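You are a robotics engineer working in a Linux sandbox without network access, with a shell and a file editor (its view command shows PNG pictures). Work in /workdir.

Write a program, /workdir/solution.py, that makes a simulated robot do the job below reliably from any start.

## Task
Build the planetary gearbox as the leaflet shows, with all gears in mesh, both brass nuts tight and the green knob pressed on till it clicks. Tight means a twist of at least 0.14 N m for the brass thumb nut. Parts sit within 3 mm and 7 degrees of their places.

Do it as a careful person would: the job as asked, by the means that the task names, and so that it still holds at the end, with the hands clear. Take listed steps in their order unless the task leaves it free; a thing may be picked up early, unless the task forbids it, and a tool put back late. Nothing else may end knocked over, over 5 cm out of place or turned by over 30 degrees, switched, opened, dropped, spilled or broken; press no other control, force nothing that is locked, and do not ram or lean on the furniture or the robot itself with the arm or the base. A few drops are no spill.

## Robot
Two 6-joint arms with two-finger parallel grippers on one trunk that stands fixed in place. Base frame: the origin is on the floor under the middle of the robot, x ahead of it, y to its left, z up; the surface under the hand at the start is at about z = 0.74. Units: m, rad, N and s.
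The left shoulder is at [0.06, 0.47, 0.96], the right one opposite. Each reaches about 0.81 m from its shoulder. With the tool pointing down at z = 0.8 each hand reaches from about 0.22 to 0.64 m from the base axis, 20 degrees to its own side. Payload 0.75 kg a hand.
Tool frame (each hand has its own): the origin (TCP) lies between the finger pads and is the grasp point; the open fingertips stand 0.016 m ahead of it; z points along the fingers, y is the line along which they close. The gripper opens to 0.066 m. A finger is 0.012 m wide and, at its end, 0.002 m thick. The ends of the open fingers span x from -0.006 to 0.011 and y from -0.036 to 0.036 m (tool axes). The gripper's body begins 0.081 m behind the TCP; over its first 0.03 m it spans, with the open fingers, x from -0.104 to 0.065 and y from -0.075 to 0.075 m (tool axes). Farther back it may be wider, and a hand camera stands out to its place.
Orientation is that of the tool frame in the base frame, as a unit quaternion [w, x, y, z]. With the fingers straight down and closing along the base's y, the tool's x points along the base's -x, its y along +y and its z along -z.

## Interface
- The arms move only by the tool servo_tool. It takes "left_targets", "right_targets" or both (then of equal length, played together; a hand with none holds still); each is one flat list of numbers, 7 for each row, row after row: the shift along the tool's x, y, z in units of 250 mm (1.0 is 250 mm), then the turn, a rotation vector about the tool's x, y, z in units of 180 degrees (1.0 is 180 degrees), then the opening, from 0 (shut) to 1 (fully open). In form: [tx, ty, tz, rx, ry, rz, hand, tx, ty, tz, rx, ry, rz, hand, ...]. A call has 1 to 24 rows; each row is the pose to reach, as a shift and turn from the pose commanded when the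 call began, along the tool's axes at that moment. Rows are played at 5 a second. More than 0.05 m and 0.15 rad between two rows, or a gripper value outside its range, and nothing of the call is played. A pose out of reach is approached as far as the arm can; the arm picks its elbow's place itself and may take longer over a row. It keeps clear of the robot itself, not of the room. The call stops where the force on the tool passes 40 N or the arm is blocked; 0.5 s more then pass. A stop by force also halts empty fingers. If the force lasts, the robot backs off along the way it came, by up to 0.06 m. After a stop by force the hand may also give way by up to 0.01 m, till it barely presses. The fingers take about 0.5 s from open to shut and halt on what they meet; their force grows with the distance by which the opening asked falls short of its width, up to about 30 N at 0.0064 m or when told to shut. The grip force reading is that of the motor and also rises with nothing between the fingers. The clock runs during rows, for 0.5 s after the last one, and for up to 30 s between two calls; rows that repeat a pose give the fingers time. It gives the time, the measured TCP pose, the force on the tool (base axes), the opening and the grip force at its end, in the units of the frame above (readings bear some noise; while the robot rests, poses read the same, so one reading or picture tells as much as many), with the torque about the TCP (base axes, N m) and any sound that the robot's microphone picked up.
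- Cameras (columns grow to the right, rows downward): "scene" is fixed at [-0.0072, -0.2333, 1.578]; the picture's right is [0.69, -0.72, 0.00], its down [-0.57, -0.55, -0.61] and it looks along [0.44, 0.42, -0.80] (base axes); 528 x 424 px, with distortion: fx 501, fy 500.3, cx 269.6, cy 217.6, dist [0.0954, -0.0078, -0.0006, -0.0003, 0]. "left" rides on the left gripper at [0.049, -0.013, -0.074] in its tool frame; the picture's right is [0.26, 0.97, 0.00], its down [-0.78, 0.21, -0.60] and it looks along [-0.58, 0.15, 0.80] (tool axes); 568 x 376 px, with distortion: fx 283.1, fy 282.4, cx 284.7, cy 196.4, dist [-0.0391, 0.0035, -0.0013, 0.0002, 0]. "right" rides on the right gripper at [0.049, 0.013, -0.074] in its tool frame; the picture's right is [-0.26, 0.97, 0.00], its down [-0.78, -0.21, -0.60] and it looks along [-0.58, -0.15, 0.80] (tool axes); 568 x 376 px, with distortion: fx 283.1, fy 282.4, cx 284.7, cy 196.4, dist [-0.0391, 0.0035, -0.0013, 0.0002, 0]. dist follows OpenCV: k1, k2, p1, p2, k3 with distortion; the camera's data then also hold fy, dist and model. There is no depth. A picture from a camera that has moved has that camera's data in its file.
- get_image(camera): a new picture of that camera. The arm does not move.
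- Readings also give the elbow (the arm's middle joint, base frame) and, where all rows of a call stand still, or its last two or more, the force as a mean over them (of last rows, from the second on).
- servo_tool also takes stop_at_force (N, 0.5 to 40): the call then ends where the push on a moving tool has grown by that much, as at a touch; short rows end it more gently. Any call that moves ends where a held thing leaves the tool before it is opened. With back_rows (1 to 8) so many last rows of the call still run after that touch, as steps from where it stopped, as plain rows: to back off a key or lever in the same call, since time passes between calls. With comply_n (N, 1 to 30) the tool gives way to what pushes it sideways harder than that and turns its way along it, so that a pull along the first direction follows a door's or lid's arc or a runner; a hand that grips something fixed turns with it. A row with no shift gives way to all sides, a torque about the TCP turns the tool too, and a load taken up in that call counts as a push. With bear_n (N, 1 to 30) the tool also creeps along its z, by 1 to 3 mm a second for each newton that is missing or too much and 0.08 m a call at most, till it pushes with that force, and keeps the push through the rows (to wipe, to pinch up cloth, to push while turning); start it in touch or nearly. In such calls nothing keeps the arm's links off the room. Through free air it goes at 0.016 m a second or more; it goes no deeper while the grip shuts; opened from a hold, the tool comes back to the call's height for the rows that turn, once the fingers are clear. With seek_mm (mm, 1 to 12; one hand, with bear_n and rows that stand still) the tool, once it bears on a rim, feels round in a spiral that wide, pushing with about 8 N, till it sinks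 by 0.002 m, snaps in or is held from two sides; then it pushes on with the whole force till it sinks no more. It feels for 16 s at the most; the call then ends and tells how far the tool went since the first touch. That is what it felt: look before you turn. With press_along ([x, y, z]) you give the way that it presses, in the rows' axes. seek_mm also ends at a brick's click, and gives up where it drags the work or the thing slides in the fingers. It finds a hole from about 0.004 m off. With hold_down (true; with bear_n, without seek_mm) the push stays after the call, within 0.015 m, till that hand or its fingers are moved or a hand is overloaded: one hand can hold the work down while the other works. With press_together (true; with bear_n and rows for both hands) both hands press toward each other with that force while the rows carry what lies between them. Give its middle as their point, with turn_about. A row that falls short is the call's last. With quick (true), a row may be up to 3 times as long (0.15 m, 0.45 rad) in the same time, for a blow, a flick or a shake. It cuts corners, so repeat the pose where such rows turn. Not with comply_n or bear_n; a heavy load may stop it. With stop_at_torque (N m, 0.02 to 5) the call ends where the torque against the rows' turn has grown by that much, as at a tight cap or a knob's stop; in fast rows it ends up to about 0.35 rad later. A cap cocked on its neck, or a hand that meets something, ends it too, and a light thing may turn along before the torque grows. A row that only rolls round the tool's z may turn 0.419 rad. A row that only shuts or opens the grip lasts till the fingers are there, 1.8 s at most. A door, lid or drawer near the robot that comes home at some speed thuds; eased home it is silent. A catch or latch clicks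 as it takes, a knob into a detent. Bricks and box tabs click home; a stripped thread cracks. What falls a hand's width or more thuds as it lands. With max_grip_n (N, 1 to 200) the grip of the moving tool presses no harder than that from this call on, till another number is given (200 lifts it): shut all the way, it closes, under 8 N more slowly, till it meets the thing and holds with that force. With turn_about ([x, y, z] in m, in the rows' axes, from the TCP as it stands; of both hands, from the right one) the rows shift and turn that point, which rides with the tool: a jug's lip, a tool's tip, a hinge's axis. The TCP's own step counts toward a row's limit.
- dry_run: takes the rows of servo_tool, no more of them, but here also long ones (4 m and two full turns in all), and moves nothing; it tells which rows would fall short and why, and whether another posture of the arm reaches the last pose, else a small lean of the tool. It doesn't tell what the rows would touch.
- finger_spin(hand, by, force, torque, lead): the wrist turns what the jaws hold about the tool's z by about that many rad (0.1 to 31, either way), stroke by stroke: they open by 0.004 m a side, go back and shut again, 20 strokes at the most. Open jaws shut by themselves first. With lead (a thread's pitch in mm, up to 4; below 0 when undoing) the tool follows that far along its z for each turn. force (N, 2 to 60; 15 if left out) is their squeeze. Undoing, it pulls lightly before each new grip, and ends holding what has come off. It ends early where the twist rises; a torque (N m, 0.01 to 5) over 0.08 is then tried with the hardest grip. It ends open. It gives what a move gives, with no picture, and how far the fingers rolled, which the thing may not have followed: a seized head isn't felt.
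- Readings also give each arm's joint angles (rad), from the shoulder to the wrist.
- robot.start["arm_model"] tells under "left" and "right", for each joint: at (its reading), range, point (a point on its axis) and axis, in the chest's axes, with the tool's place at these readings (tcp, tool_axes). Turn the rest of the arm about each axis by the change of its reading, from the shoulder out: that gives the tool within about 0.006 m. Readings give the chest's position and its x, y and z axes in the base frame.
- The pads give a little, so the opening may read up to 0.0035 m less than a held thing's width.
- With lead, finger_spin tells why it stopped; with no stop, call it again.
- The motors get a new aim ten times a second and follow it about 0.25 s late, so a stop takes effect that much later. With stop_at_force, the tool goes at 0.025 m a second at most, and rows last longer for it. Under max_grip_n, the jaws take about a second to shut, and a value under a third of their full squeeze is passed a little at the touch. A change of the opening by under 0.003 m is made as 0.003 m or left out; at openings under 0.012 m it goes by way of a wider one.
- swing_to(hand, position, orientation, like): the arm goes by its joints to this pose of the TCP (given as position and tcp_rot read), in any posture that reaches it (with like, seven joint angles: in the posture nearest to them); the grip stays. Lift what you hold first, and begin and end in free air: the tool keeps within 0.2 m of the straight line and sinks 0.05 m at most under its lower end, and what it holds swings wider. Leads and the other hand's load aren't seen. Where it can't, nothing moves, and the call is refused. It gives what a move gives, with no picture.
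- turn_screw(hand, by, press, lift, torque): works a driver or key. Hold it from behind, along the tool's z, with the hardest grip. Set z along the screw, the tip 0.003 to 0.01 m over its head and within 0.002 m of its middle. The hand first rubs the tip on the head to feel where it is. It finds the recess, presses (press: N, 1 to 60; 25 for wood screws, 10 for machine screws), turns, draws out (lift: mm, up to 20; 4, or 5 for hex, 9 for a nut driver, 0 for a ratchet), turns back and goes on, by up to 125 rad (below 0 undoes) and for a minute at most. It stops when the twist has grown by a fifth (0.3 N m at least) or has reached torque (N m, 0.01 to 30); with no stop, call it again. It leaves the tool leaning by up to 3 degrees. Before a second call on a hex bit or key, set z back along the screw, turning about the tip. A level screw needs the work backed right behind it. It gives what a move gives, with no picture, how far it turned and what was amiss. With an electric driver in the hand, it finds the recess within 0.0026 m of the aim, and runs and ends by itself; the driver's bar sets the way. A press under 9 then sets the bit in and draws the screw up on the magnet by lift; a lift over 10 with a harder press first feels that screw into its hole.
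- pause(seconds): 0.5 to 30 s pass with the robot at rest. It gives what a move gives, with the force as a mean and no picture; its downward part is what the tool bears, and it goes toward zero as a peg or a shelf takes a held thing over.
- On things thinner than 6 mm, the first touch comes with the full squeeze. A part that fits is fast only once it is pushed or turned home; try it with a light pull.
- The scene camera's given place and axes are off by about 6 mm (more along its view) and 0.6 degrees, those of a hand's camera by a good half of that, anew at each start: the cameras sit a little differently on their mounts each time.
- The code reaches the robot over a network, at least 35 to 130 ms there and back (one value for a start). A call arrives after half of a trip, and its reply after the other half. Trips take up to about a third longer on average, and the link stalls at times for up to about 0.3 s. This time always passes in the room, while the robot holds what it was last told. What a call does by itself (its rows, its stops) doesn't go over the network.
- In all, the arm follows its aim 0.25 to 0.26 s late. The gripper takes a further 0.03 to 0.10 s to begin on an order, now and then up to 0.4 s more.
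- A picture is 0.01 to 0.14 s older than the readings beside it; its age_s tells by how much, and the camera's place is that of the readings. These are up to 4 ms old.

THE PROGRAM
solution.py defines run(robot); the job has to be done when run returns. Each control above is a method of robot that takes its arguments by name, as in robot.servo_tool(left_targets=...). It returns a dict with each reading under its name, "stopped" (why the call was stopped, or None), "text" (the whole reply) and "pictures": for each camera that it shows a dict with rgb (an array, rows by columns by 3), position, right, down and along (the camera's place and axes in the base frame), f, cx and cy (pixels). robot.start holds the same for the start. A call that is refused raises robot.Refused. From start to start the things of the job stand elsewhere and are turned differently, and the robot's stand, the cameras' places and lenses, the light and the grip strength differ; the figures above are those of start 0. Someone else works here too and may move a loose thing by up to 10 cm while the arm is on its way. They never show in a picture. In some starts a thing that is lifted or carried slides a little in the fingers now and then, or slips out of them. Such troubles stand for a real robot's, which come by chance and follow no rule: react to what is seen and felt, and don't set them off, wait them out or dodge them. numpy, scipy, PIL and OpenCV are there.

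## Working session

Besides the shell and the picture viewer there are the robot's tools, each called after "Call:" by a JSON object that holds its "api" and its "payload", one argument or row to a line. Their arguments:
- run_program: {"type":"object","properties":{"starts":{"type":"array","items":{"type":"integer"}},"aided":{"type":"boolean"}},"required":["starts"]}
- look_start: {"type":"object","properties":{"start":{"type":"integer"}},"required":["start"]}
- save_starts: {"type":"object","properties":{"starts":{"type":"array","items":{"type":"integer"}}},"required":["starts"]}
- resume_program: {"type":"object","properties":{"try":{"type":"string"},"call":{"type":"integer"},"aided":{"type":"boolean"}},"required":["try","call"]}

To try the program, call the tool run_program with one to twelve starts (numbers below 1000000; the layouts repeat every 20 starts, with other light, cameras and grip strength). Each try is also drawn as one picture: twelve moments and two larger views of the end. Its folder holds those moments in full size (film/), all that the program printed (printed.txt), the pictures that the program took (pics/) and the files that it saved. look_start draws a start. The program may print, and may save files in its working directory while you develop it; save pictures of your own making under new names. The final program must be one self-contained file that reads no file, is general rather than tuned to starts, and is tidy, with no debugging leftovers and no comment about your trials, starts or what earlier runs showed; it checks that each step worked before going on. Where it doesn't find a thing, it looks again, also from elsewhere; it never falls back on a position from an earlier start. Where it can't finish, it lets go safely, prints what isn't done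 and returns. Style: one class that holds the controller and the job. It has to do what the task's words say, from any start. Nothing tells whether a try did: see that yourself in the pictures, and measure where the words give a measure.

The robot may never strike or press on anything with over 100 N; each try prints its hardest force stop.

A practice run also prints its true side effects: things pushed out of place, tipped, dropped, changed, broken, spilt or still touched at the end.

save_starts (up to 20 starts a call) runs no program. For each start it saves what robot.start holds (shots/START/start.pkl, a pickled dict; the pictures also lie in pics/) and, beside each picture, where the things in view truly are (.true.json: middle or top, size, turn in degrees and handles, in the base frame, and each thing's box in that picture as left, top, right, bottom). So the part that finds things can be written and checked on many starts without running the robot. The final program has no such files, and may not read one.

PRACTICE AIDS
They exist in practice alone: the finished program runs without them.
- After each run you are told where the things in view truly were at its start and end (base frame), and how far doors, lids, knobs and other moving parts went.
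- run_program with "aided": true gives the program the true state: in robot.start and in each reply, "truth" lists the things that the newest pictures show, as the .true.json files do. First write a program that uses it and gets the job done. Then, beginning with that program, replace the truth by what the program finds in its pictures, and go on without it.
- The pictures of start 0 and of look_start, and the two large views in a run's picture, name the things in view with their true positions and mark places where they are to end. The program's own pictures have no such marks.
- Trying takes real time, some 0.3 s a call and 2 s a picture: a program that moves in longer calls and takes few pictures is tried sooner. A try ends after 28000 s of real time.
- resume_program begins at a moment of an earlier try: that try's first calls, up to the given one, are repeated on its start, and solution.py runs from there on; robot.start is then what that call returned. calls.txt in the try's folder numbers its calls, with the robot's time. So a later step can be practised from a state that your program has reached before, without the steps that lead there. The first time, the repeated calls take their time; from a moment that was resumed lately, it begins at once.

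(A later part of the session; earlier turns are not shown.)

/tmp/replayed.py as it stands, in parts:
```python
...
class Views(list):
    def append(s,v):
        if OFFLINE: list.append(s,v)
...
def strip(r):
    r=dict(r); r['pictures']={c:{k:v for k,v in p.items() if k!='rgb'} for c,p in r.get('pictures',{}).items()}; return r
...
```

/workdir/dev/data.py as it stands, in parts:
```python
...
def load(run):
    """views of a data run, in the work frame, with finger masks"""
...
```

```bash
cd /workdir; awk -F'[][]' '$2>=690 && $2<=890' runs/036_start101/said.txt | tr -s ' ' | cut -c1-150 | awk '/sees/{s=$0; next} {print $0 " || " s; s=""}' | sed 's/\[[0-9]*\] sees nut//' | head -110
```

```text
[690] inspect nut [0.42 0.39] err [ 0.2 -0.7 0.8] true [-106. 30. 10.] tilt 88/90 || 
[690] == nut left -48.01 1.56 True [1.61 0.04 6.58] || 
[697] reach [0.16 0.58] 7.34 -0.40 ||  0.35 102 err [0. 0.6 1.4] true [-106. 30. 10.] tilt 67/90
[698] reach [-0.34 0.7 ] 3.92 0.06 || 
[699] reach [ 0.53 -0.94] 0.44 -0.20 || 
[700] at [ 0.94 -0.4 -1.77 1.7 -2.85 2.51] ||  0.33 108 err [ 0.3 -0.1 0.4] true [-106. 30. 10.] tilt 64/90
[701] shut 19.40 20.50 [ 0.76 -0.22 -1.73 1.63 -2.95 2.44] || 
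[703] grip 19.40 [ 1.28 0.16 -2.5 -0.75 -4.2 5.46] ||  0.41 90 err [ 0.4 -0.7 -0.2] true [-107. 30. 35.] tilt 62/89
[703] place 0.37 True [ 0.47 61.64 53.28] 35.68 || 
[703] SNAP held nut || 
[708] in [-0.65 -0.7 ] 15.60 -0.00 tilt 1.78 F 0.19 0 ||  0.22 89 err [0. 0.2 0.1] true [ 1. 62. 69.] tilt 2/25
[710] in [ 1.09 -0.56] 11.22 -0.00 tilt 1.31 F -0.27 0 ||  0.29 88 err [0.4 0.1 0.7] true [-1. 62. 64.] tilt 1/25
[712] in [ 1.2 -0.48] 9.73 -0.00 tilt 1.28 F -1.14 0 ||  0.28 93 err [ 0.4 -0. 0.2] true [-1. 62. 63.] tilt 1/25
[714] in [ 0.28 -0.4 ] 9.53 -0.00 tilt 1.69 F -0.96 0 ||  0.30 87 err [ 0.3 -0.1 1. ] true [ 0. 62. 62.] tilt 2/25
[716] in [-0.34 -0.31] 8.77 -0.00 tilt 1.69 F -0.63 0 ||  0.29 86 err [-0.2 0.6 1.3] true [ 1. 61. 61.] tilt 2/25
[718] in [-0.96 1.27] 8.20 -0.00 tilt 1.29 F 0.52 0 ||  0.27 87 err [0.5 0.1 1.7] true [ 1. 60. 60.] tilt 1/25
[720] in [-0.69 1.12] 8.31 -0.00 tilt 1.05 F 1.17 0 ||  0.28 87 err [0.2 0.4 1.8] true [ 1. 60. 60.] tilt 1/25
[722] in [-1. 1.23] 8.33 -0.00 tilt 1.03 F 1.88 1 ||  0.27 86 err [0.5 0.3 1.8] true [ 1. 60. 60.] tilt 1/25
[724] in [-0.54 0.75] 8.48 -0.00 tilt 1.13 F 1.85 2 ||  0.29 88 err [0. 0.8 2. ] true [ 1. 60. 60.] tilt 1/25
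[726] in [-0.49 0.87] 8.62 -0.00 tilt 1.00 F 3.50 3 ||  0.28 88 err [-0. 0.7 2.1] true [ 1. 60. 60.] tilt 1/25
[728] in [-0.8 0.97] 8.67 -0.00 tilt 0.74 F 3.40 4 ||  0.26 91 err [0.3 0.6 2.2] true [ 1. 60. 60.] tilt 1/25
[730] in [-0.76 0.95] 8.85 -0.00 tilt 0.67 F 2.91 5 ||  0.29 90 err [0.3 0.6 2.3] true [ 1. 60. 60.] tilt 1/25
[732] in [-0.09 0.6 ] 9.03 -0.00 tilt 0.87 F 3.17 6 ||  0.26 89 err [-0.4 -0.1 2.5] true [ 1. 61. 60.] tilt 1/25
[734] in [0.47 0.64] 9.04 -0.00 tilt 0.70 F 3.65 7 ||  0.29 90 err [ 0. -0. 2.5] true [ 0. 61. 60.] tilt 1/25
[736] in [0.29 0.66] 9.12 -0.00 tilt 1.32 F 3.76 8 ||  0.28 87 err [0.2 0.9 2.6] true [ 0. 60. 60.] tilt 1/25
[738] in [0.26 0.6 ] 9.23 -0.00 tilt 1.49 F 3.96 9 ||  0.29 86 err [ 0.2 -0. 2.7] true [ 0. 61. 60.] tilt 2/25
[740] in [0.02 0.68] 9.12 -0.00 tilt 1.23 F 4.07 10 ||  0.28 87 err [0.5 1. 2.6] true [ 0. 60. 60.] tilt 1/26
[742] in [-0.26 0.71] 9.10 -0.00 tilt 1.59 F 5.06 11 ||  0.28 88 err [ 0.8 -0. 2.6] true [ 0. 61. 60.] tilt 2/26
[744] in [ 0.41 -0.41] 9.59 -0.00 tilt 3.08 F 3.84 12 ||  0.32 91 err [0.2 1. 3.1] true [ 0. 61. 60.] tilt 3/22
[746] in [0.21 0.06] 16.03 -0.00 tilt 2.54 F 0.41 0 ||  0.25 103 err [-0.6 1.6 3.5] true [ 1. 60. 66.] tilt 3/19
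[748] in [ 1.15 -1.05] 12.27 -0.01 tilt 4.25 F -0.89 0 ||  0.25 104 err [-0.4 1.5 3.7] true [ 0. 61. 62.] tilt 4/19
[750] in [ 1.12 -0.39] 11.45 -0.01 tilt 4.89 F 0.26 0 ||  0.25 102 err [-0.4 0.8 3.9] true [ 0. 61. 61.] tilt 5/19
[752] in [ 0.71 -0.32] 11.04 -0.01 tilt 5.70 F 0.62 0 ||  0.29 101 err [-0. 1.6 4.5] true [ 0. 60. 60.] tilt 6/19
[754] in [ 0.26 -0.24] 11.77 -0.01 tilt 6.21 F 2.19 1 ||  0.32 106 err [0.4 1.5 5.2] true [ 0. 60. 60.] tilt 6/19
[756] in [-0.15 -0.19] 12.15 -0.01 tilt 9.59 F 2.21 2 ||  0.51 102 err [-0.1 1.1 5.5] true [ 1. 60. 60.] tilt 10/19
[758] in [ 0.1 -0.45] 12.38 -0.02 tilt 11.93 F 2.58 3 ||  0.55 110 err [-0.3 1.1 5.7] true [ 1. 60. 60.] tilt 12/19
[760] in [ 0.19 -0.6 ] 12.23 -0.02 tilt 13.23 F 2.98 4 ||  0.58 108 err [-0.4 1.1 5.5] true [ 1. 60. 60.] tilt 13/19
[762] in [-0.24 -0.34] 12.06 -0.02 tilt 14.05 F 3.80 5 ||  0.58 107 err [0.1 0.8 5.4] true [ 1. 60. 60.] tilt 14/19
[764] in [ 0.14 -0.29] 12.01 -0.02 tilt 14.56 F 3.14 6 ||  0.57 108 err [-0.3 0.7 5.3] true [ 1. 60. 60.] tilt 15/19
[766] in [ 0.07 -0.01] 11.88 -0.02 tilt 14.47 F 3.76 7 ||  0.59 108 err [-0.2 1.4 5.2] true [ 1. 59. 60.] tilt 15/18
[768] in [-0.42 0.28] 11.70 -0.02 tilt 14.81 F 3.32 8 ||  0.59 108 err [0.2 1.1 5. ] true [ 1. 59. 60.] tilt 15/19
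[770] in [-0.3 0.23] 11.64 -0.02 tilt 15.32 F 3.97 9 ||  0.58 107 err [0.2 1.1 4.9] true [ 1. 59. 60.] tilt 15/19
[772] in [-0.15 0.2 ] 11.59 -0.02 tilt 15.36 F 3.63 10 ||  0.56 106 err [-0. 1.1 4.8] true [ 1. 59. 60.] tilt 15/19
[774] in [-0.24 0.39] 11.42 -0.03 tilt 15.30 F 4.80 11 ||  0.56 103 err [0. 0.9 4.7] true [ 1. 59. 60.] tilt 15/19
[776] in [-0.21 0.3 ] 11.29 -0.03 tilt 15.41 F 4.23 12 ||  0.57 103 err [-0. 1. 4.5] true [ 1. 59. 60.] tilt 15/19
[778] in [-0.07 2.31] 13.35 0.00 tilt 0.16 F -0.13 0 ||  0.59 101 err [-0.4 1.7 3.8] true [ 1. 58. 63.] tilt 0/3
[780] in [-0.77 1.29] 10.90 -0.00 tilt 0.61 F 0.29 0 ||  0.58 104 err [0.3 1.7 3.4] true [ 1. 59. 61.] tilt 1/4
[782] in [-0.56 1.75] 9.92 -0.00 tilt 0.66 F 0.38 0 ||  0.57 104 err [0.1 2.2 3.4] true [ 1. 58. 60.] tilt 1/3
[784] in [-0.52 2. ] 9.85 -0.00 tilt 0.68 F 0.99 0 ||  0.58 106 err [0.1 2. 3.3] true [ 1. 58. 60.] tilt 1/3
[786] in [-0.71 2.2 ] 9.73 -0.00 tilt 0.90 F 3.03 1 ||  0.56 103 err [0.3 1.8 3.2] true [ 1. 58. 60.] tilt 1/3
[788] in [-0.93 2.47] 9.65 -0.00 tilt 0.93 F 1.97 2 ||  0.56 104 err [-0.5 1.6 3.1] true [ 2. 58. 60.] tilt 1/3
[790] in [-0.87 2.41] 9.55 -0.00 tilt 1.10 F 1.48 0 ||  0.56 104 err [-0.4 1.5 3. ] true [ 2. 58. 60.] tilt 1/3
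[792] in [-0.75 2.39] 9.48 -0.00 tilt 1.39 F 1.49 0 ||  0.57 104 err [0.4 1.6 3. ] true [ 1. 58. 60.] tilt 1/3
[794] in [-0.48 2.37] 9.54 -0.00 tilt 1.53 F 2.10 1 ||  0.58 105 err [0.1 1.6 3. ] true [ 1. 58. 60.] tilt 1/4
[796] in [-0.35 2.34] 9.42 -0.00 tilt 1.75 F 3.52 2 ||  0.58 106 err [0. 1.6 2.9] true [ 1. 58. 60.] tilt 2/4
[798] in [-0.47 2.45] 9.36 -0.00 tilt 1.72 F 2.76 3 ||  0.58 106 err [0. 1.5 2.8] true [ 1. 58. 60.] tilt 2/4
[800] in [-0.49 2.5 ] 9.27 -0.00 tilt 1.97 F 3.30 4 ||  0.59 109 err [-0. 1.5 2.7] true [ 1. 58. 60.] tilt 2/4
[802] in [-0.55 2.65] 9.13 -0.00 tilt 2.07 F 0.61 0 ||  0.57 108 err [0.1 1.4 2.6] true [ 1. 58. 60.] tilt 2/5
[804] in [-0.22 2.34] 8.94 -0.01 tilt 2.69 F 1.71 0 ||  0.56 108 err [-0.2 1.7 2.4] true [ 1. 58. 60.] tilt 3/5
[806] in [-0.29 2.32] 8.70 -0.01 tilt 3.15 F 3.37 1 ||  0.57 108 err [-0.2 1.6 3.2] true [ 1. 58. 59.] tilt 3/6
[808] in [-0.13 1.87] 8.49 -0.01 tilt 3.76 F 4.86 2 ||  0.57 108 err [-0.3 1. 3. ] true [ 1. 59. 59.] tilt 4/6
[810] in [-0.3 1.71] 8.67 -0.01 tilt 4.04 F 4.46 3 ||  0.53 107 err [-0.2 1.1 2.1] true [ 1. 59. 60.] tilt 4/6
[812] in [-0.25 1.46] 8.71 -0.01 tilt 3.81 F 5.52 4 ||  0.53 102 err [-0.2 1.4 2.2] true [ 1. 59. 60.] tilt 4/6
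[814] in [-0.36 1.53] 8.72 -0.01 tilt 3.57 F 4.98 5 ||  0.52 101 err [-0.1 1.4 2.2] true [ 1. 59. 60.] tilt 4/5
[816] in [-0.2 1.17] 8.72 -0.01 tilt 3.52 F 5.16 6 ||  0.53 101 err [-0.3 0.7 2.2] true [ 1. 60. 60.] tilt 4/5
[818] in [-0.13 1.09] 8.80 -0.01 tilt 3.36 F 5.74 7 ||  0.52 101 err [-0.5 0.8 2.3] true [ 1. 60. 60.] tilt 3/5
[820] in [-0.53 -1. ] 7.59 -0.01 tilt 2.91 F 6.23 8 ||  0.55 105 err [0.1 0.4 2. ] true [ 1. 62. 59.] tilt 3/0
[822] in [-0.43 -1.2 ] 7.51 -0.01 tilt 2.55 F 5.39 9 ||  0.56 105 err [-0.1 0.6 2. ] true [ 1. 62. 59.] tilt 3/0
[824] in [-0.4 -1.14] 7.44 -0.00 tilt 1.87 F 5.13 10 ||  0.54 103 err [-0.2 0.6 1.9] true [ 1. 62. 59.] tilt 2/0
[826] in [-0.4 -1.09] 7.44 -0.00 tilt 1.96 F 4.63 11 ||  0.53 104 err [-0.3 0.5 1.9] true [ 1. 62. 59.] tilt 2/0
[828] in [-0.5 -1.05] 7.40 -0.00 tilt 2.07 F 5.34 12 ||  0.54 102 err [-0.2 0.5 1.9] true [ 1. 62. 59.] tilt 2/0
[830] in [-0.34 0. ] 13.83 0.00 tilt 0.57 F 0.18 0 ||  0.51 99 err [0.4 0.9 2.3] true [ 0. 61. 65.] tilt 1/2
[832] in [-0.19 -1.08] 7.88 -0.00 tilt 0.44 F 1.00 0 ||  0.51 101 err [-0.1 1.1 2.3] true [ 0. 62. 59.] tilt 1/0
[834] in [-0.54 -1.01] 7.86 -0.00 tilt 1.34 F 0.42 0 ||  0.52 105 err [0.2 1.1 2.3] true [ 0. 62. 59.] tilt 1/0
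[836] in [-0.87 -0.98] 7.67 -0.00 tilt 2.14 F 2.64 1 ||  0.51 106 err [-0. 1.1 2.1] true [ 1. 62. 59.] tilt 2/0
[838] in [-0.77 -1.05] 7.61 -0.00 tilt 2.28 F 3.50 2 ||  0.53 104 err [-0.1 1.2 2.1] true [ 1. 62. 59.] tilt 2/0
[840] in [-0.8 -1.03] 7.55 -0.00 tilt 2.32 F 3.00 3 ||  0.53 103 err [0. 1.1 2. ] true [ 1. 62. 59.] tilt 2/0
[842] in [-0.76 -1.05] 7.58 -0.00 tilt 2.54 F 3.39 4 ||  0.52 103 err [-0. 1.1 2. ] true [ 1. 62. 59.] tilt 3/0
[844] in [-0.73 -1.09] 7.51 -0.00 tilt 2.79 F 4.29 5 ||  0.53 104 err [-0.1 1. 2. ] true [ 1. 62. 59.] tilt 3/0
[846] in [-0.78 -1.02] 7.54 -0.00 tilt 2.94 F 3.56 6 ||  0.51 103 err [-0.1 1. 2. ] true [ 1. 62. 59.] tilt 3/0
[848] in [-0.81 -1.01] 7.59 -0.00 tilt 3.04 F 3.41 7 ||  0.52 100 err [-0. 0.9 1. ] true [ 1. 62. 60.] tilt 3/0
[850] in [-0.93 -0.93] 7.47 -0.00 tilt 3.18 F 3.55 8 ||  0.51 103 err [0.1 0.8 1.9] true [ 1. 62. 59.] tilt 3/0
[852] in [-0.74 -0.84] 7.28 -0.00 tilt 2.55 F 2.44 9 ||  0.50 100 err [-0.1 0.7 1.7] true [ 1. 62. 59.] tilt 3/0
[854] in [-0.7 -0.81] 7.27 -0.00 tilt 2.65 F 2.64 10 ||  0.50 102 err [-0.3 0.6 1.7] true [ 1. 62. 59.] tilt 3/0
[856] in [-0.77 -0.68] 7.29 -0.00 tilt 2.90 F 0.48 0 ||  0.50 104 err [-0.2 0.4 1.7] true [ 1. 62. 59.] tilt 3/0
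[858] in [-0.79 -0.7 ] 7.30 -0.00 tilt 2.88 F 2.69 1 ||  0.50 104 err [-0.1 0.3 1.7] true [ 1. 62. 59.] tilt 3/0
[860] in [-0.82 -0.72] 7.24 -0.00 tilt 2.96 F 3.58 2 ||  0.48 105 err [-0.2 0.3 1.7] true [ 1. 62. 59.] tilt 3/0
[862] in [-0.82 -0.76] 7.30 -0.00 tilt 3.00 F 3.66 3 ||  0.51 104 err [-0.1 1.2 1.7] true [ 1. 61. 59.] tilt 3/0
[864] in [-0.89 -0.64] 7.28 -0.00 tilt 3.12 F 3.49 4 ||  0.48 102 err [-0. 1.1 1.7] true [ 1. 61. 59.] tilt 3/0
[866] in [-0.84 -0.63] 7.27 -0.00 tilt 3.19 F 3.04 5 ||  0.50 100 err [-0.1 1.1 1.7] true [ 1. 61. 59.] tilt 3/0
[868] in [-0.81 -0.62] 7.25 -0.00 tilt 2.99 F 3.76 6 ||  0.51 103 err [-0.1 1.1 1.7] true [ 1. 61. 59.] tilt 3/0
[870] in [-0.78 -0.55] 7.18 -0.00 tilt 3.19 F 3.64 7 ||  0.51 102 err [-0.2 1.1 1.6] true [ 1. 61. 59.] tilt 3/0
[872] in [-0.75 -0.53] 7.13 -0.00 tilt 3.24 F 2.94 8 ||  0.52 102 err [-0.2 1.1 1.5] true [ 1. 61. 59.] tilt 3/0
[874] in [-0.68 -0.64] 7.20 0.00 tilt 2.75 F 2.75 9 ||  0.53 106 err [-0.2 1.2 1.6] true [ 1. 61. 59.] tilt 3/0
[876] in [-0.73 -0.55] 7.27 0.00 tilt 2.81 F 2.21 10 ||  0.51 102 err [-0.3 1.1 1.7] true [ 1. 61. 59.] tilt 3/0
[878] in [-0.72 -0.6 ] 7.21 0.00 tilt 2.88 F 4.35 11 ||  0.53 104 err [-0.3 1.1 1.6] true [ 1. 61. 59.] tilt 3/0
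[880] in [-0.56 -0.65] 7.28 0.00 tilt 2.47 F 2.31 12 ||  0.55 106 err [-0.4 1.2 1.7] true [ 1. 61. 59.] tilt 3/0
[880] TROUBLE the nut does not go in || 
[880] SNAP trouble || 
[883] STOP left stopped in row 4 (left hand): the force on the tool passed its limit at 40 N (the readings [-0.49 0.96 1.11 -1.23 0.73 -1.6 ] [] ||  0.56 107 err [0.8 1.5 2.3] true [-1. 65. 60.] tilt 2/3
[885] STOP left stopped in row 5 (left hand): the force on the tool passed its limit at 40 N (the readings [-0.49 0.95 1.11 -1.19 0.74 -1.6 ] [] || 
[888] STOP left stopped in row 4 (left hand): the held thing left the tool; the commanded pose is now the [-0.49 0.88 1.18 -1.13 0.7 -1.87] [] ||  0.59 109 err [-0.4 3. 4.9] true [-2. 67. 62.] tilt 3/3
[888] TROUBLE the nut slipped out of the fingers || 
[888] SNAP trouble || 
```

```bash
cd /workdir; sed -n '15,76p' runs/036_start112/said.txt | tr -s ' ' | cut -c1-170 | grep -v "sees"; awk -F'[][]' '$2>=450 && $2<=560' runs/036_start112/said.txt | tr -s ' ' | cut -c1-170 | grep -v "sees\|   reach" | head -40; grep -h "TROUBLE" runs/03[3-6]*/said.txt | cut -d' ' -f2- | sort | uniq -c
```

```text
[53] found axle 0.66 err [ 0. -0. 0.] true [-56. 178. 12.] tilt 0/0
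[53] found axle 0.62 err [-0.2 -0. 0. ] true [-44. 217. 12.] tilt 0/0
[53] found axle 0.53 err [-0.9 -0.3 0. ] true [-140. 47. 0.] tilt 0/0
[53] SNAP found
[57] inspect bearing [0.63 0.65 0.22] err [-0.1 -0. -0. ] true [-89. 217. 4.] tilt 1/0
[57] == bearing left 20.00 0.61 True [0.3 0.42 5.09]
[62] reach [0.63 0.92] 7.98 0.45
[63] reach [ 0.55 -0.32] 4.40 0.14
[64] reach [0.29 0.5 ] 1.41 -0.02
[65] reach [-0.13 0.43] 0.49 0.76
[66] at [ 0.05 0.34 -0.75 -0.27 0.35 0.09]
[67] shut 24.80 26 [ 0.04 -0.01 -0.27 -0.11 0.46 0.27]
[69] grip 24.80 [-0.25 -0.02 -0.2 -0.68 -0.19 0.22]
[69] place 0.53 True [-0.01 -0.11 9.02] 19.81
[69] SNAP held bearing
[75] in [ 0.89 -1.2 ] 9.97 0.00 tilt 0.53 F -0.24 0
[77] in [ 0.75 -0.91] 6.97 0.00 tilt 0.92 F -1.12 0
[79] in [ 0.49 -0.48] 6.83 0.00 tilt 1.38 F -0.61 0
[81] in [ 0.04 -0.15] 4.02 0.00 tilt 1.93 F -0.73 0
[83] in [-0.99 1.21] 4.92 0.00 tilt 2.26 F 0.09 0
[85] in [-0.86 1.12] 4.84 0.00 tilt 2.19 F 1.69 0
[87] in [-0.85 1.06] 4.87 0.00 tilt 1.93 F 3.71 1
[89] in [-0.54 0.45] 2.56 0.00 tilt 5.22 F 3.02 2
[91] in [-0.66 0.71] 2.55 0.00 tilt 7.49 F 2.30 3
[93] in [-0.66 0.76] 2.69 0.01 tilt 9.46 F 2.87 4
[95] in [-0.55 0.77] 2.62 0.01 tilt 10.61 F 3.51 5
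[97] in [-0.56 0.85] 2.80 0.01 tilt 11.49 F 3.40 6
[99] in [-0.38 0.72] 3.01 0.01 tilt 11.69 F 3.07 7
[101] in [-0.45 0.76] 3.04 0.01 tilt 11.96 F 5.22 8
[103] in [-0.37 0.61] 3.13 0.01 tilt 11.28 F 3.45 9
[105] in [-0.45 0.66] 3.25 0.01 tilt 11.47 F 6.88 10
[107] in [-0.47 0.58] 3.39 0.01 tilt 10.93 F 3.88 11
[109] in [-0.51 0.65] 3.39 0.01 tilt 10.96 F 4.15 12
[110] STOP left stopped in row 5 (left hand): the force on the tool passed its limit at 40 N (the readings [-0.83 1.14 0.44 -0.16 1.32 -2.83] []
[112] in [ 3.14 -1.45] 55.84 0.00 tilt 3.41 F -6.82 0
[114] in [-0.37 -0.05] 66.17 0.00 tilt 3.99 F -0.26 0
[115] STOP left stopped in row 4 (left hand): the force on the tool passed its limit at 40 N (the readings [-0.83 1.11 0.38 -0.15 1.35 -2.83] []
[450] STOP left stopped in row 3 (left hand): the force on the tool passed its limit at 40 N (the readings [-0.83 1.13 0.44 -0.16 1.3 -2.8 ] ['rm can: row 2 (row 2: joint
[451] TROUBLE the bearing does not go in
[451] SNAP trouble
[452] STOP left stopped in row 4 (left hand): the force on the tool passed its limit at 40 N (the readings [-0.83 1.11 0.37 -0.15 1.34 -2.81] []
[459] reach [ 1.01 -0.47] 5.15 1.90
[460] reach [0.16 1.25] 2.84 0.25
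[461] reach [0.45 1.19] 2.50 1.02
[462] reach [0.25 0.47] 1.35 1.71
[463] reach [0.55 0.18] -0.77 1.56
[475] inspect bearing [0.6 0.6 0.19] err [ 0. -0.1 0. ] true [-108. 30. 4.] tilt 1/0
[475] == bearing right 10.00 0.29 True [-0.21 0.16 5.02]
[482] reach [-0.04 1.98] 4.90 -0.44
[483] reach [-2.26 2.99] 2.08 -0.04
[484] reach [-0.63 0.64] 1.60 -0.26
[485] reach [-0.09 0.21] 1.26 -0.32
[486] reach [0.53 0.87] -3.67 0.75
[487] reach [-1.87 1.07] 7.59 0.30
[488] reach [-2.49 0.41] 5.41 0.05
[489] reach [-0.52 1.02] -0.26 -0.89
[490] at [-0.72 -0.53 0.29 0.18 0.7 -0.24]
[491] shut 24.80 26 [-0.75 -0.57 0.26 0.29 0.67 -0.23]
[493] grip 24.80 [-0.6 0.09 0.35 0.19 1. -0.57]
[493] place 0.34 True [-0.45 0.42 9.05] 11.04
[493] SNAP held bearing
[497] in [-0.73 0.64] 12.18 -0.00 tilt 0.42 F 0.15 0
[499] in [-0.66 1.5 ] 7.83 -0.00 tilt 0.64 F -0.39 0
[501] in [0.83 1.89] 6.84 -0.00 tilt 1.01 F -1.92 0
[503] in [ 0.14 -0.28] 8.42 -0.00 tilt 1.14 F -0.47 0
[505] in [-1.02 -1.09] 6.43 -0.00 tilt 1.36 F -0.26 0
[507] in [-0.04 -0.04] 5.18 -0.00 tilt 1.31 F -1.63 0
[509] in [-0.02 0.11] 2.18 -0.00 tilt 1.77 F -0.53 0
[511] in [-0.27 -0.37] 2.12 -0.00 tilt 2.04 F 0.28 0
[513] in [-0.28 -0.46] 1.94 -0.00 tilt 2.60 F 2.23 1
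[515] in [-0.3 -0.5] 1.94 -0.00 tilt 2.99 F 4.30 2
[517] in [-0.36 -0.56] 2.01 -0.00 tilt 3.32 F 4.18 3
[517] SNAP in bearing
[521] left 0.83 1.92 2.20 err [ 0.5 -0.1 2. ] true [ 0. 1. 10.] tilt 2/0
[521] SNAP bearing
[526] inspect carrier [0.52 0.56] err [-0.7 0.3 0.7] true [-49. 306. 8.] tilt 0/0
[526] == carrier left 20.00 0.28 True [ -8.57 -14.85 9.65]
     17 TROUBLE a planet's teeth are in the ring's way
      2 TROUBLE it found no way there; nothing moved
      1 TROUBLE the axle does not go in
      3 TROUBLE the axle is not seen in its place
      2 TROUBLE the axle is not where it was
      9 TROUBLE the axle is nowhere to be seen
      1 TROUBLE the bearing does not go in
      3 TROUBLE the bearing is not seen in its place
      2 TROUBLE the bearing is not where it was
      1 TROUBLE the cover slipped out of the fingers
      1 TROUBLE the fingers did not close on the axle as planned
      3 TROUBLE the fingers did not close on the bearing as planned
      8 TROUBLE the fingers did not close on the carrier as planned
      6 TROUBLE the fingers did not close on the nut
      1 TROUBLE the fingers do not get round the sun
      1 TROUBLE the knob is not seen in its place
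      3 TROUBLE the nut does not go in
      4 TROUBLE the nut is not on its stud
      1 TROUBLE the nut is not seen in its place
      6 TROUBLE the nut is nowhere to be seen
      3 TROUBLE the nut slipped out of the fingers
      1 TROUBLE the planet is not where it was
      1 TROUBLE the ring slipped out of the fingers
      4 TROUBLE there is no room to put the axle down
```

```bash
cd /workdir; cat > dev/t35.py <<'EOF'
# per-kind stats of insertions: steps, scores while held, errors
import sys,re,glob,collections,numpy as np
S=collections.defaultdict(list)
for f in sorted(sum((glob.glob(f'runs/{r}*/said.txt') for r in sys.argv[1:]),[])):
    L=[re.sub(r'\s+',' ',l) for l in open(f)]; cur=None
    for k,l in enumerate(L):
        m=re.search(r'SNAP held (\w+)',l)
        if m: cur=dict(kind=m[1],n=0,sc=[],run=f[5:17].replace('_start','/'),last='',ups=0,h=99)
        elif cur and re.search(r'\] in \[',l):
            cur['n']+=1; cur['last']=l.strip(); h=float(l.split(']')[2].split()[0]); cur['ups']+=h>cur['h']+2.5; cur['h']=h
            p=[x for x in L[k-3:k] if 'sees' in x][-1:]
            if p: cur['sc'].append(float(p[0].split()[3])); cur['err']=p[0].split('err')[-1].strip()
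        elif cur and ('SNAP in' in l or 'TROUBLE' in l): S[cur['kind']].append(cur); cur=None
for kind,v in S.items():
    sc=np.array([np.median(c['sc']) for c in v]); print(kind,len(v),'steps',sorted(c['n'] for c in v),'ups',sum(c['ups']>0 for c in v),'score',np.percentile(sc,[0,10,50,90]).round(2))
for c in S['nut']: print(c['run'],c['n'],c['ups'],round(np.median(c['sc']),2),c['last'],'|',c['err'])
EOF
python dev/t35.py 035 036
```

```text
bearing 17 steps [7, 8, 8, 8, 8, 8, 8, 9, 9, 9, 9, 10, 11, 11, 17, 17, 138] ups 1 score [0.43 0.53 0.68 0.74]
carrier 16 steps [6, 7, 7, 7, 8, 8, 9, 9, 9, 9, 9, 9, 9, 10, 10, 11] ups 0 score [0.46 0.47 0.52 0.55]
axle 47 steps [5, 6, 6, 6, 7, 7, 7, 7, 7, 7, 7, 7, 7, 7, 7, 7, 7, 7, 7, 7, 7, 8, 8, 8, 8, 8, 8, 8, 8, 8, 8, 8, 9, 9, 9, 9, 9, 9, 9, 9, 9, 9, 10, 10, 10, 10, 11] ups 0 score [0.39 0.44 0.53 0.64]
planet 57 steps [9, 9, 9, 9, 9, 10, 10, 10, 10, 10, 10, 10, 10, 10, 10, 10, 10, 10, 10, 10, 10, 11, 11, 11, 11, 11, 11, 11, 11, 11, 11, 11, 11, 11, 11, 11, 11, 11, 11, 11, 12, 12, 12, 12, 12, 12, 12, 12, 13, 13, 13, 13, 13, 14, 14, 16, 20] ups 0 score [0.38 0.46 0.51 0.57]
ring 13 steps [15, 16, 17, 17, 17, 18, 18, 18, 18, 19, 19, 19, 21] ups 1 score [0.44 0.48 0.56 0.61]
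sun 13 steps [8, 8, 9, 9, 9, 10, 10, 10, 11, 11, 11, 15, 18] ups 1 score [0.48 0.49 0.53 0.57]
cover 13 steps [12, 12, 13, 13, 13, 14, 14, 14, 15, 15, 15, 15, 16] ups 0 score [0.52 0.52 0.55 0.68]
nut 30 steps [0, 7, 7, 7, 7, 7, 7, 7, 8, 8, 8, 8, 8, 8, 9, 9, 10, 14, 15, 17, 23, 29, 38, 42, 44, 58, 61, 67, 87, 101] ups 6 score [nan nan nan nan]
knob 11 steps [8, 9, 9, 10, 10, 12, 13, 13, 13, 14, 15] ups 0 score [0.55 0.57 0.64 0.67]
035/102 23 0 0.62 [725] in [-0.18 -0.16] 6.67 -0.00 tilt 2.29 F 6.60 12 | [-0.4 0. 1.2] true [ 1. -62. 59.] tilt 2/0
035/102 15 0 0.69 [1012] in [0.03 0.03] 6.64 0.00 tilt 1.98 F 4.66 12 | [-0.4 -0.5 1.2] true [ 1. 63. 59.] tilt 2/0
035/104 17 0 0.58 [934] in [-0.26 0.04] 6.85 0.00 tilt 2.01 F 4.67 12 | [-0.2 -0.5 1.3] true [ 1. -61. 59.] tilt 2/0
035/104 38 1 0.7 [1206] in [-0.09 0.08] 6.60 0.00 tilt 2.00 F 5.99 12 | [0.3 0.5 1.2] true [ 0. 62. 59.] tilt 2/0
035/106 7 0 0.61 [739] in [-0.51 -0.66] 5.36 0.00 tilt 4.82 F 3.70 3 | [ 0.3 -0. -0.2] true [ 0. 62. 59.] tilt 5/0
035/106 29 0 0.71 [982] in [-0.37 -0.32] 6.14 0.00 tilt 4.28 F 5.09 10 | [ 0.3 -0.6 0.5] true [ -1. -61. 59.] tilt 4/0
035/107 8 0 0.62 [936] in [-0.57 -1.18] 5.79 -0.01 tilt 5.47 F 4.94 3 | [-0.1 0.6 0.2] true [ 1. 61. 59.] tilt 5/0
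035/107 7 0 0.44 [1183] in [-0.59 1.12] 6.34 0.00 tilt 3.66 F 3.51 3 | [-0.3 -0.8 0.8] true [ 1. -62. 59.] tilt 4/0
035/109 14 0 0.62 [756] in [0.03 0.31] 6.46 0.00 tilt 2.82 F 7.89 9 | [-0.3 0.2 0.9] true [ 1. 61. 59.] tilt 3/0
035/109 8 0 0.59 [945] in [-0.53 0.26] 4.92 -0.00 tilt 4.16 F 6.93 3 | [-0.7 -0.5 -0.6] true [ 0. -61. 59.] tilt 4/0
035/110 42 0 0.49 [857] in [-0.18 -0.25] 7.03 -0.00 tilt 1.60 F 3.94 12 | [-0.2 0.2 1.5] true [ 0. -62. 59.] tilt 2/0
035/110 8 0 0.46 [1145] in [-0.23 -0.04] 6.16 0.00 tilt 1.95 F 3.71 3 | [ 0.1 -0.7 0.9] true [ 0. 63. 59.] tilt 2/0
numpy/_core/fromnumeric.py:3860: RuntimeWarning: Mean of empty slice.
  return _methods._mean(a, axis=axis, dtype=dtype,
numpy/_core/_methods.py:144: RuntimeWarning: invalid value encountered in scalar divide
  ret = ret.dtype.type(ret / rcount)
Traceback (most recent call last):
  File "/workdir/dev/t35.py", line 16, in <module>
    for c in S['nut']: print(c['run'],c['n'],c['ups'],round(np.median(c['sc']),2),c['last'],'|',c['err'])
                                                                                                ~^^^^^^^
KeyError: 'err'
```

```bash
cd /workdir; cat dev/t29.py | head -20; python - <<'EOF'
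import pickle,numpy as np
np.set_printoptions(precision=3,suppress=True,linewidth=200)
T=pickle.load(open('runs/036_start112/tape.pkl','rb'))['log']
for k in list(range(70,75))+list(range(104,120)):
    n,a,r=T[k]
    if n=='get_image': continue
    print(k,n,len(a.get('left_targets',[]))//7,r['left_position'],r['left_joint angles'],r['left_contact_force'],(r['stopped'] or '')[:400])
    if k in (109,): print(np.reshape(a['left_targets'],(-1,7))*[250,250,250,180,180,180,1]); print(r['text'][:900])
EOF
```

```text
# raw calls of a run: t29.py RUN FROM TO
import sys,glob,pickle,numpy as np
np.set_printoptions(precision=1,suppress=True,linewidth=200)
T=pickle.load(open(glob.glob(f'/workdir/runs/{sys.argv[1]}*')[0]+'/tape.pkl','rb'))
for i in range(int(sys.argv[2]),int(sys.argv[3])+1):
    n,k,r=T['log'][i-1]
    if isinstance(r,str): print(i,n,r); continue
    tr=[(t['name'].split()[-1][:4],(1000*np.array(t['centre'])).round().tolist(),t['yaw'],t['tilt']) for t in r.get('truth') or [] if any(w in t['name'] for w in sys.argv[4:])]
    if n=='get_image': print(i,n,tr); continue
    a='left' if 'left_targets' in k or k.get('hand')=='left' else 'right'
    rows=np.reshape(k.get(a+'_targets',[]),(-1,7))
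    print(i,n,a,len(rows),{x:y for x,y in k.items() if 'targets' not in x and n=='servo_tool'},'pos',1000*np.array(r[a+'_position']),'F',r[a+'_contact_force'],'T',r[a+'_wrist_torque'],'w',r[a+'_width'],'o',rows[-1,6].round(2) if len(rows) else '',tr)
    if r['stopped']: print('    ',r['stopped'][:600])
70 servo_tool 24 [0.4736, -0.0184, 0.8283] [0.813, 0.956, 0.0, 0.857, 0.208, 0.984, 2.663] [-18.8, 19.5, 1.4] 
71 servo_tool 8 [0.4766, -0.0219, 0.8038] [0.812, 1.002, 0.0, 0.855, 0.23, 0.929, 2.754] [3.7, -4.0, 3.5] 
73 servo_tool 8 [0.4756, -0.0225, 0.7937] [0.812, 1.019, 0.0, 0.855, 0.239, 0.915, 2.749] [4.8, -6.3, 4.3] 
105 servo_tool 5 [0.4761, -0.0232, 0.7855] [0.812, 1.049, 0.0, 0.819, 0.239, 0.934, 2.745] [-15.7, 15.0, 8.9] 
107 servo_tool 5 [0.4761, -0.0233, 0.7854] [0.812, 1.049, 0.0, 0.82, 0.236, 0.932, 2.749] [-3.3, 2.8, 8.9] 
109 servo_tool 10 [0.4718, -0.0266, 0.8344] [0.831, 1.141, 0.0, 0.445, 0.162, 1.318, 2.826] [-0.4, 0.2, 4.9] stopped in row 5 (left hand): the force on the tool passed its limit at 40 N (the readings are from after the stop); the commanded pose is now the measured one
[[ 15.201   0.528 -11.209   0.288   2.035   0.77    0.   ]
 [ 18.363   3.992 -18.509  -0.35   -3.461   1.134   0.   ]
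 [ 12.415   9.046 -28.345  -0.819  -8.984   1.608   0.   ]
 [ 12.415   9.046 -28.345  -0.819  -8.984   1.608   0.   ]
 [ 11.475   8.659 -24.566  -0.799  -8.926   1.592   0.   ]
 [ 10.32    8.332 -20.822  -0.795  -8.924   1.575   0.   ]
 [ 15.863   8.567 -29.003  -0.582  -8.104   1.718   0.   ]
 [ 10.32    8.332 -20.822  -0.795  -8.924   1.575   0.   ]
 [ 10.32    8.332 -20.822  -0.795  -8.924   1.575   0.   ]
 [ 10.32    8.332 -20.822  -0.795  -8.924   1.575   0.   ]]
time_s: 190.9
left_position: [0.4718, -0.0266, 0.8344]
left_tcp_rot: [0.107, 0.838, -0.527, 0.093]
left_contact_force: [-0.4, 0.2, 4.9]
left_wrist_torque: [0.36, 0.13, -0.03]
left_width: 0.0248
left_grasp_force: 33.6
left_joint angles: [0.831, 1.141, 0.0, 0.445, 0.162, 1.318, 2.826]
left_elbow: [0.2611, 0.2499, 1.031]
right_position: [0.2953, -0.4834, 1.0314]
right_tcp_rot: [0.016, -0.001, 1.0, -0.005]
right_contact_force: [1.6, -0.1, 0.2]
right_wrist_torque: [0.0, -0.01, 0.01]
right_width: 0.0656
right_grasp_force: 0.0
right_joint angles: [-0.049, -0.424, 0.0, 2.086, -0.009, 1.449, -0.052]
right_elbow: [-0.0089, -0.4672, 1.2579]
left joints allow a turn about the tool's z of: [5.76, -0.175]
chest position: [0.0, -0.0002, 0.96]
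chest axes: [[1.0, 0.0, 0.0], [0.0, 1.0, 0.0], [0.0, 0.0, 1.0]]
stops so far: 1, the hardest at 40 N
stopped in row 5 (left hand): the force on the tool passed it
110 swing_to 0 [0.4726, -0.0272, 0.8382] [0.831, 1.136, 0.0, 0.443, 0.162, 1.319, 2.824] [-12.0, 12.2, -3.3] 
112 servo_tool 5 [0.476, -0.0289, 0.8486] [0.831, 1.131, 0.0, 0.422, 0.154, 1.323, 2.826] [-6.5, 7.7, 2.7] 
114 servo_tool 5 [0.4783, -0.0318, 0.8744] [0.831, 1.108, 0.0, 0.386, 0.154, 1.351, 2.831] [-9.2, 10.2, 0.4] stopped in row 4 (left hand): the force on the tool passed its limit at 40 N (the readings are from after the stop); the commanded pose is now the measured one
115 swing_to 0 [0.4794, -0.0329, 0.8842] [0.831, 1.1, 0.0, 0.375, 0.154, 1.354, 2.829] [-11.6, 12.8, -2.1] 
117 servo_tool 6 [0.4701, -0.0236, 0.8245] [0.831, 1.148, 0.0, 0.463, 0.157, 1.314, 2.827] [17.3, -17.0, -0.2] 
119 servo_tool 5 [0.4756, -0.0293, 0.8442] [0.831, 1.133, 0.0, 0.433, 0.155, 1.311, 2.829] [-23.6, 26.4, 1.7] 
```

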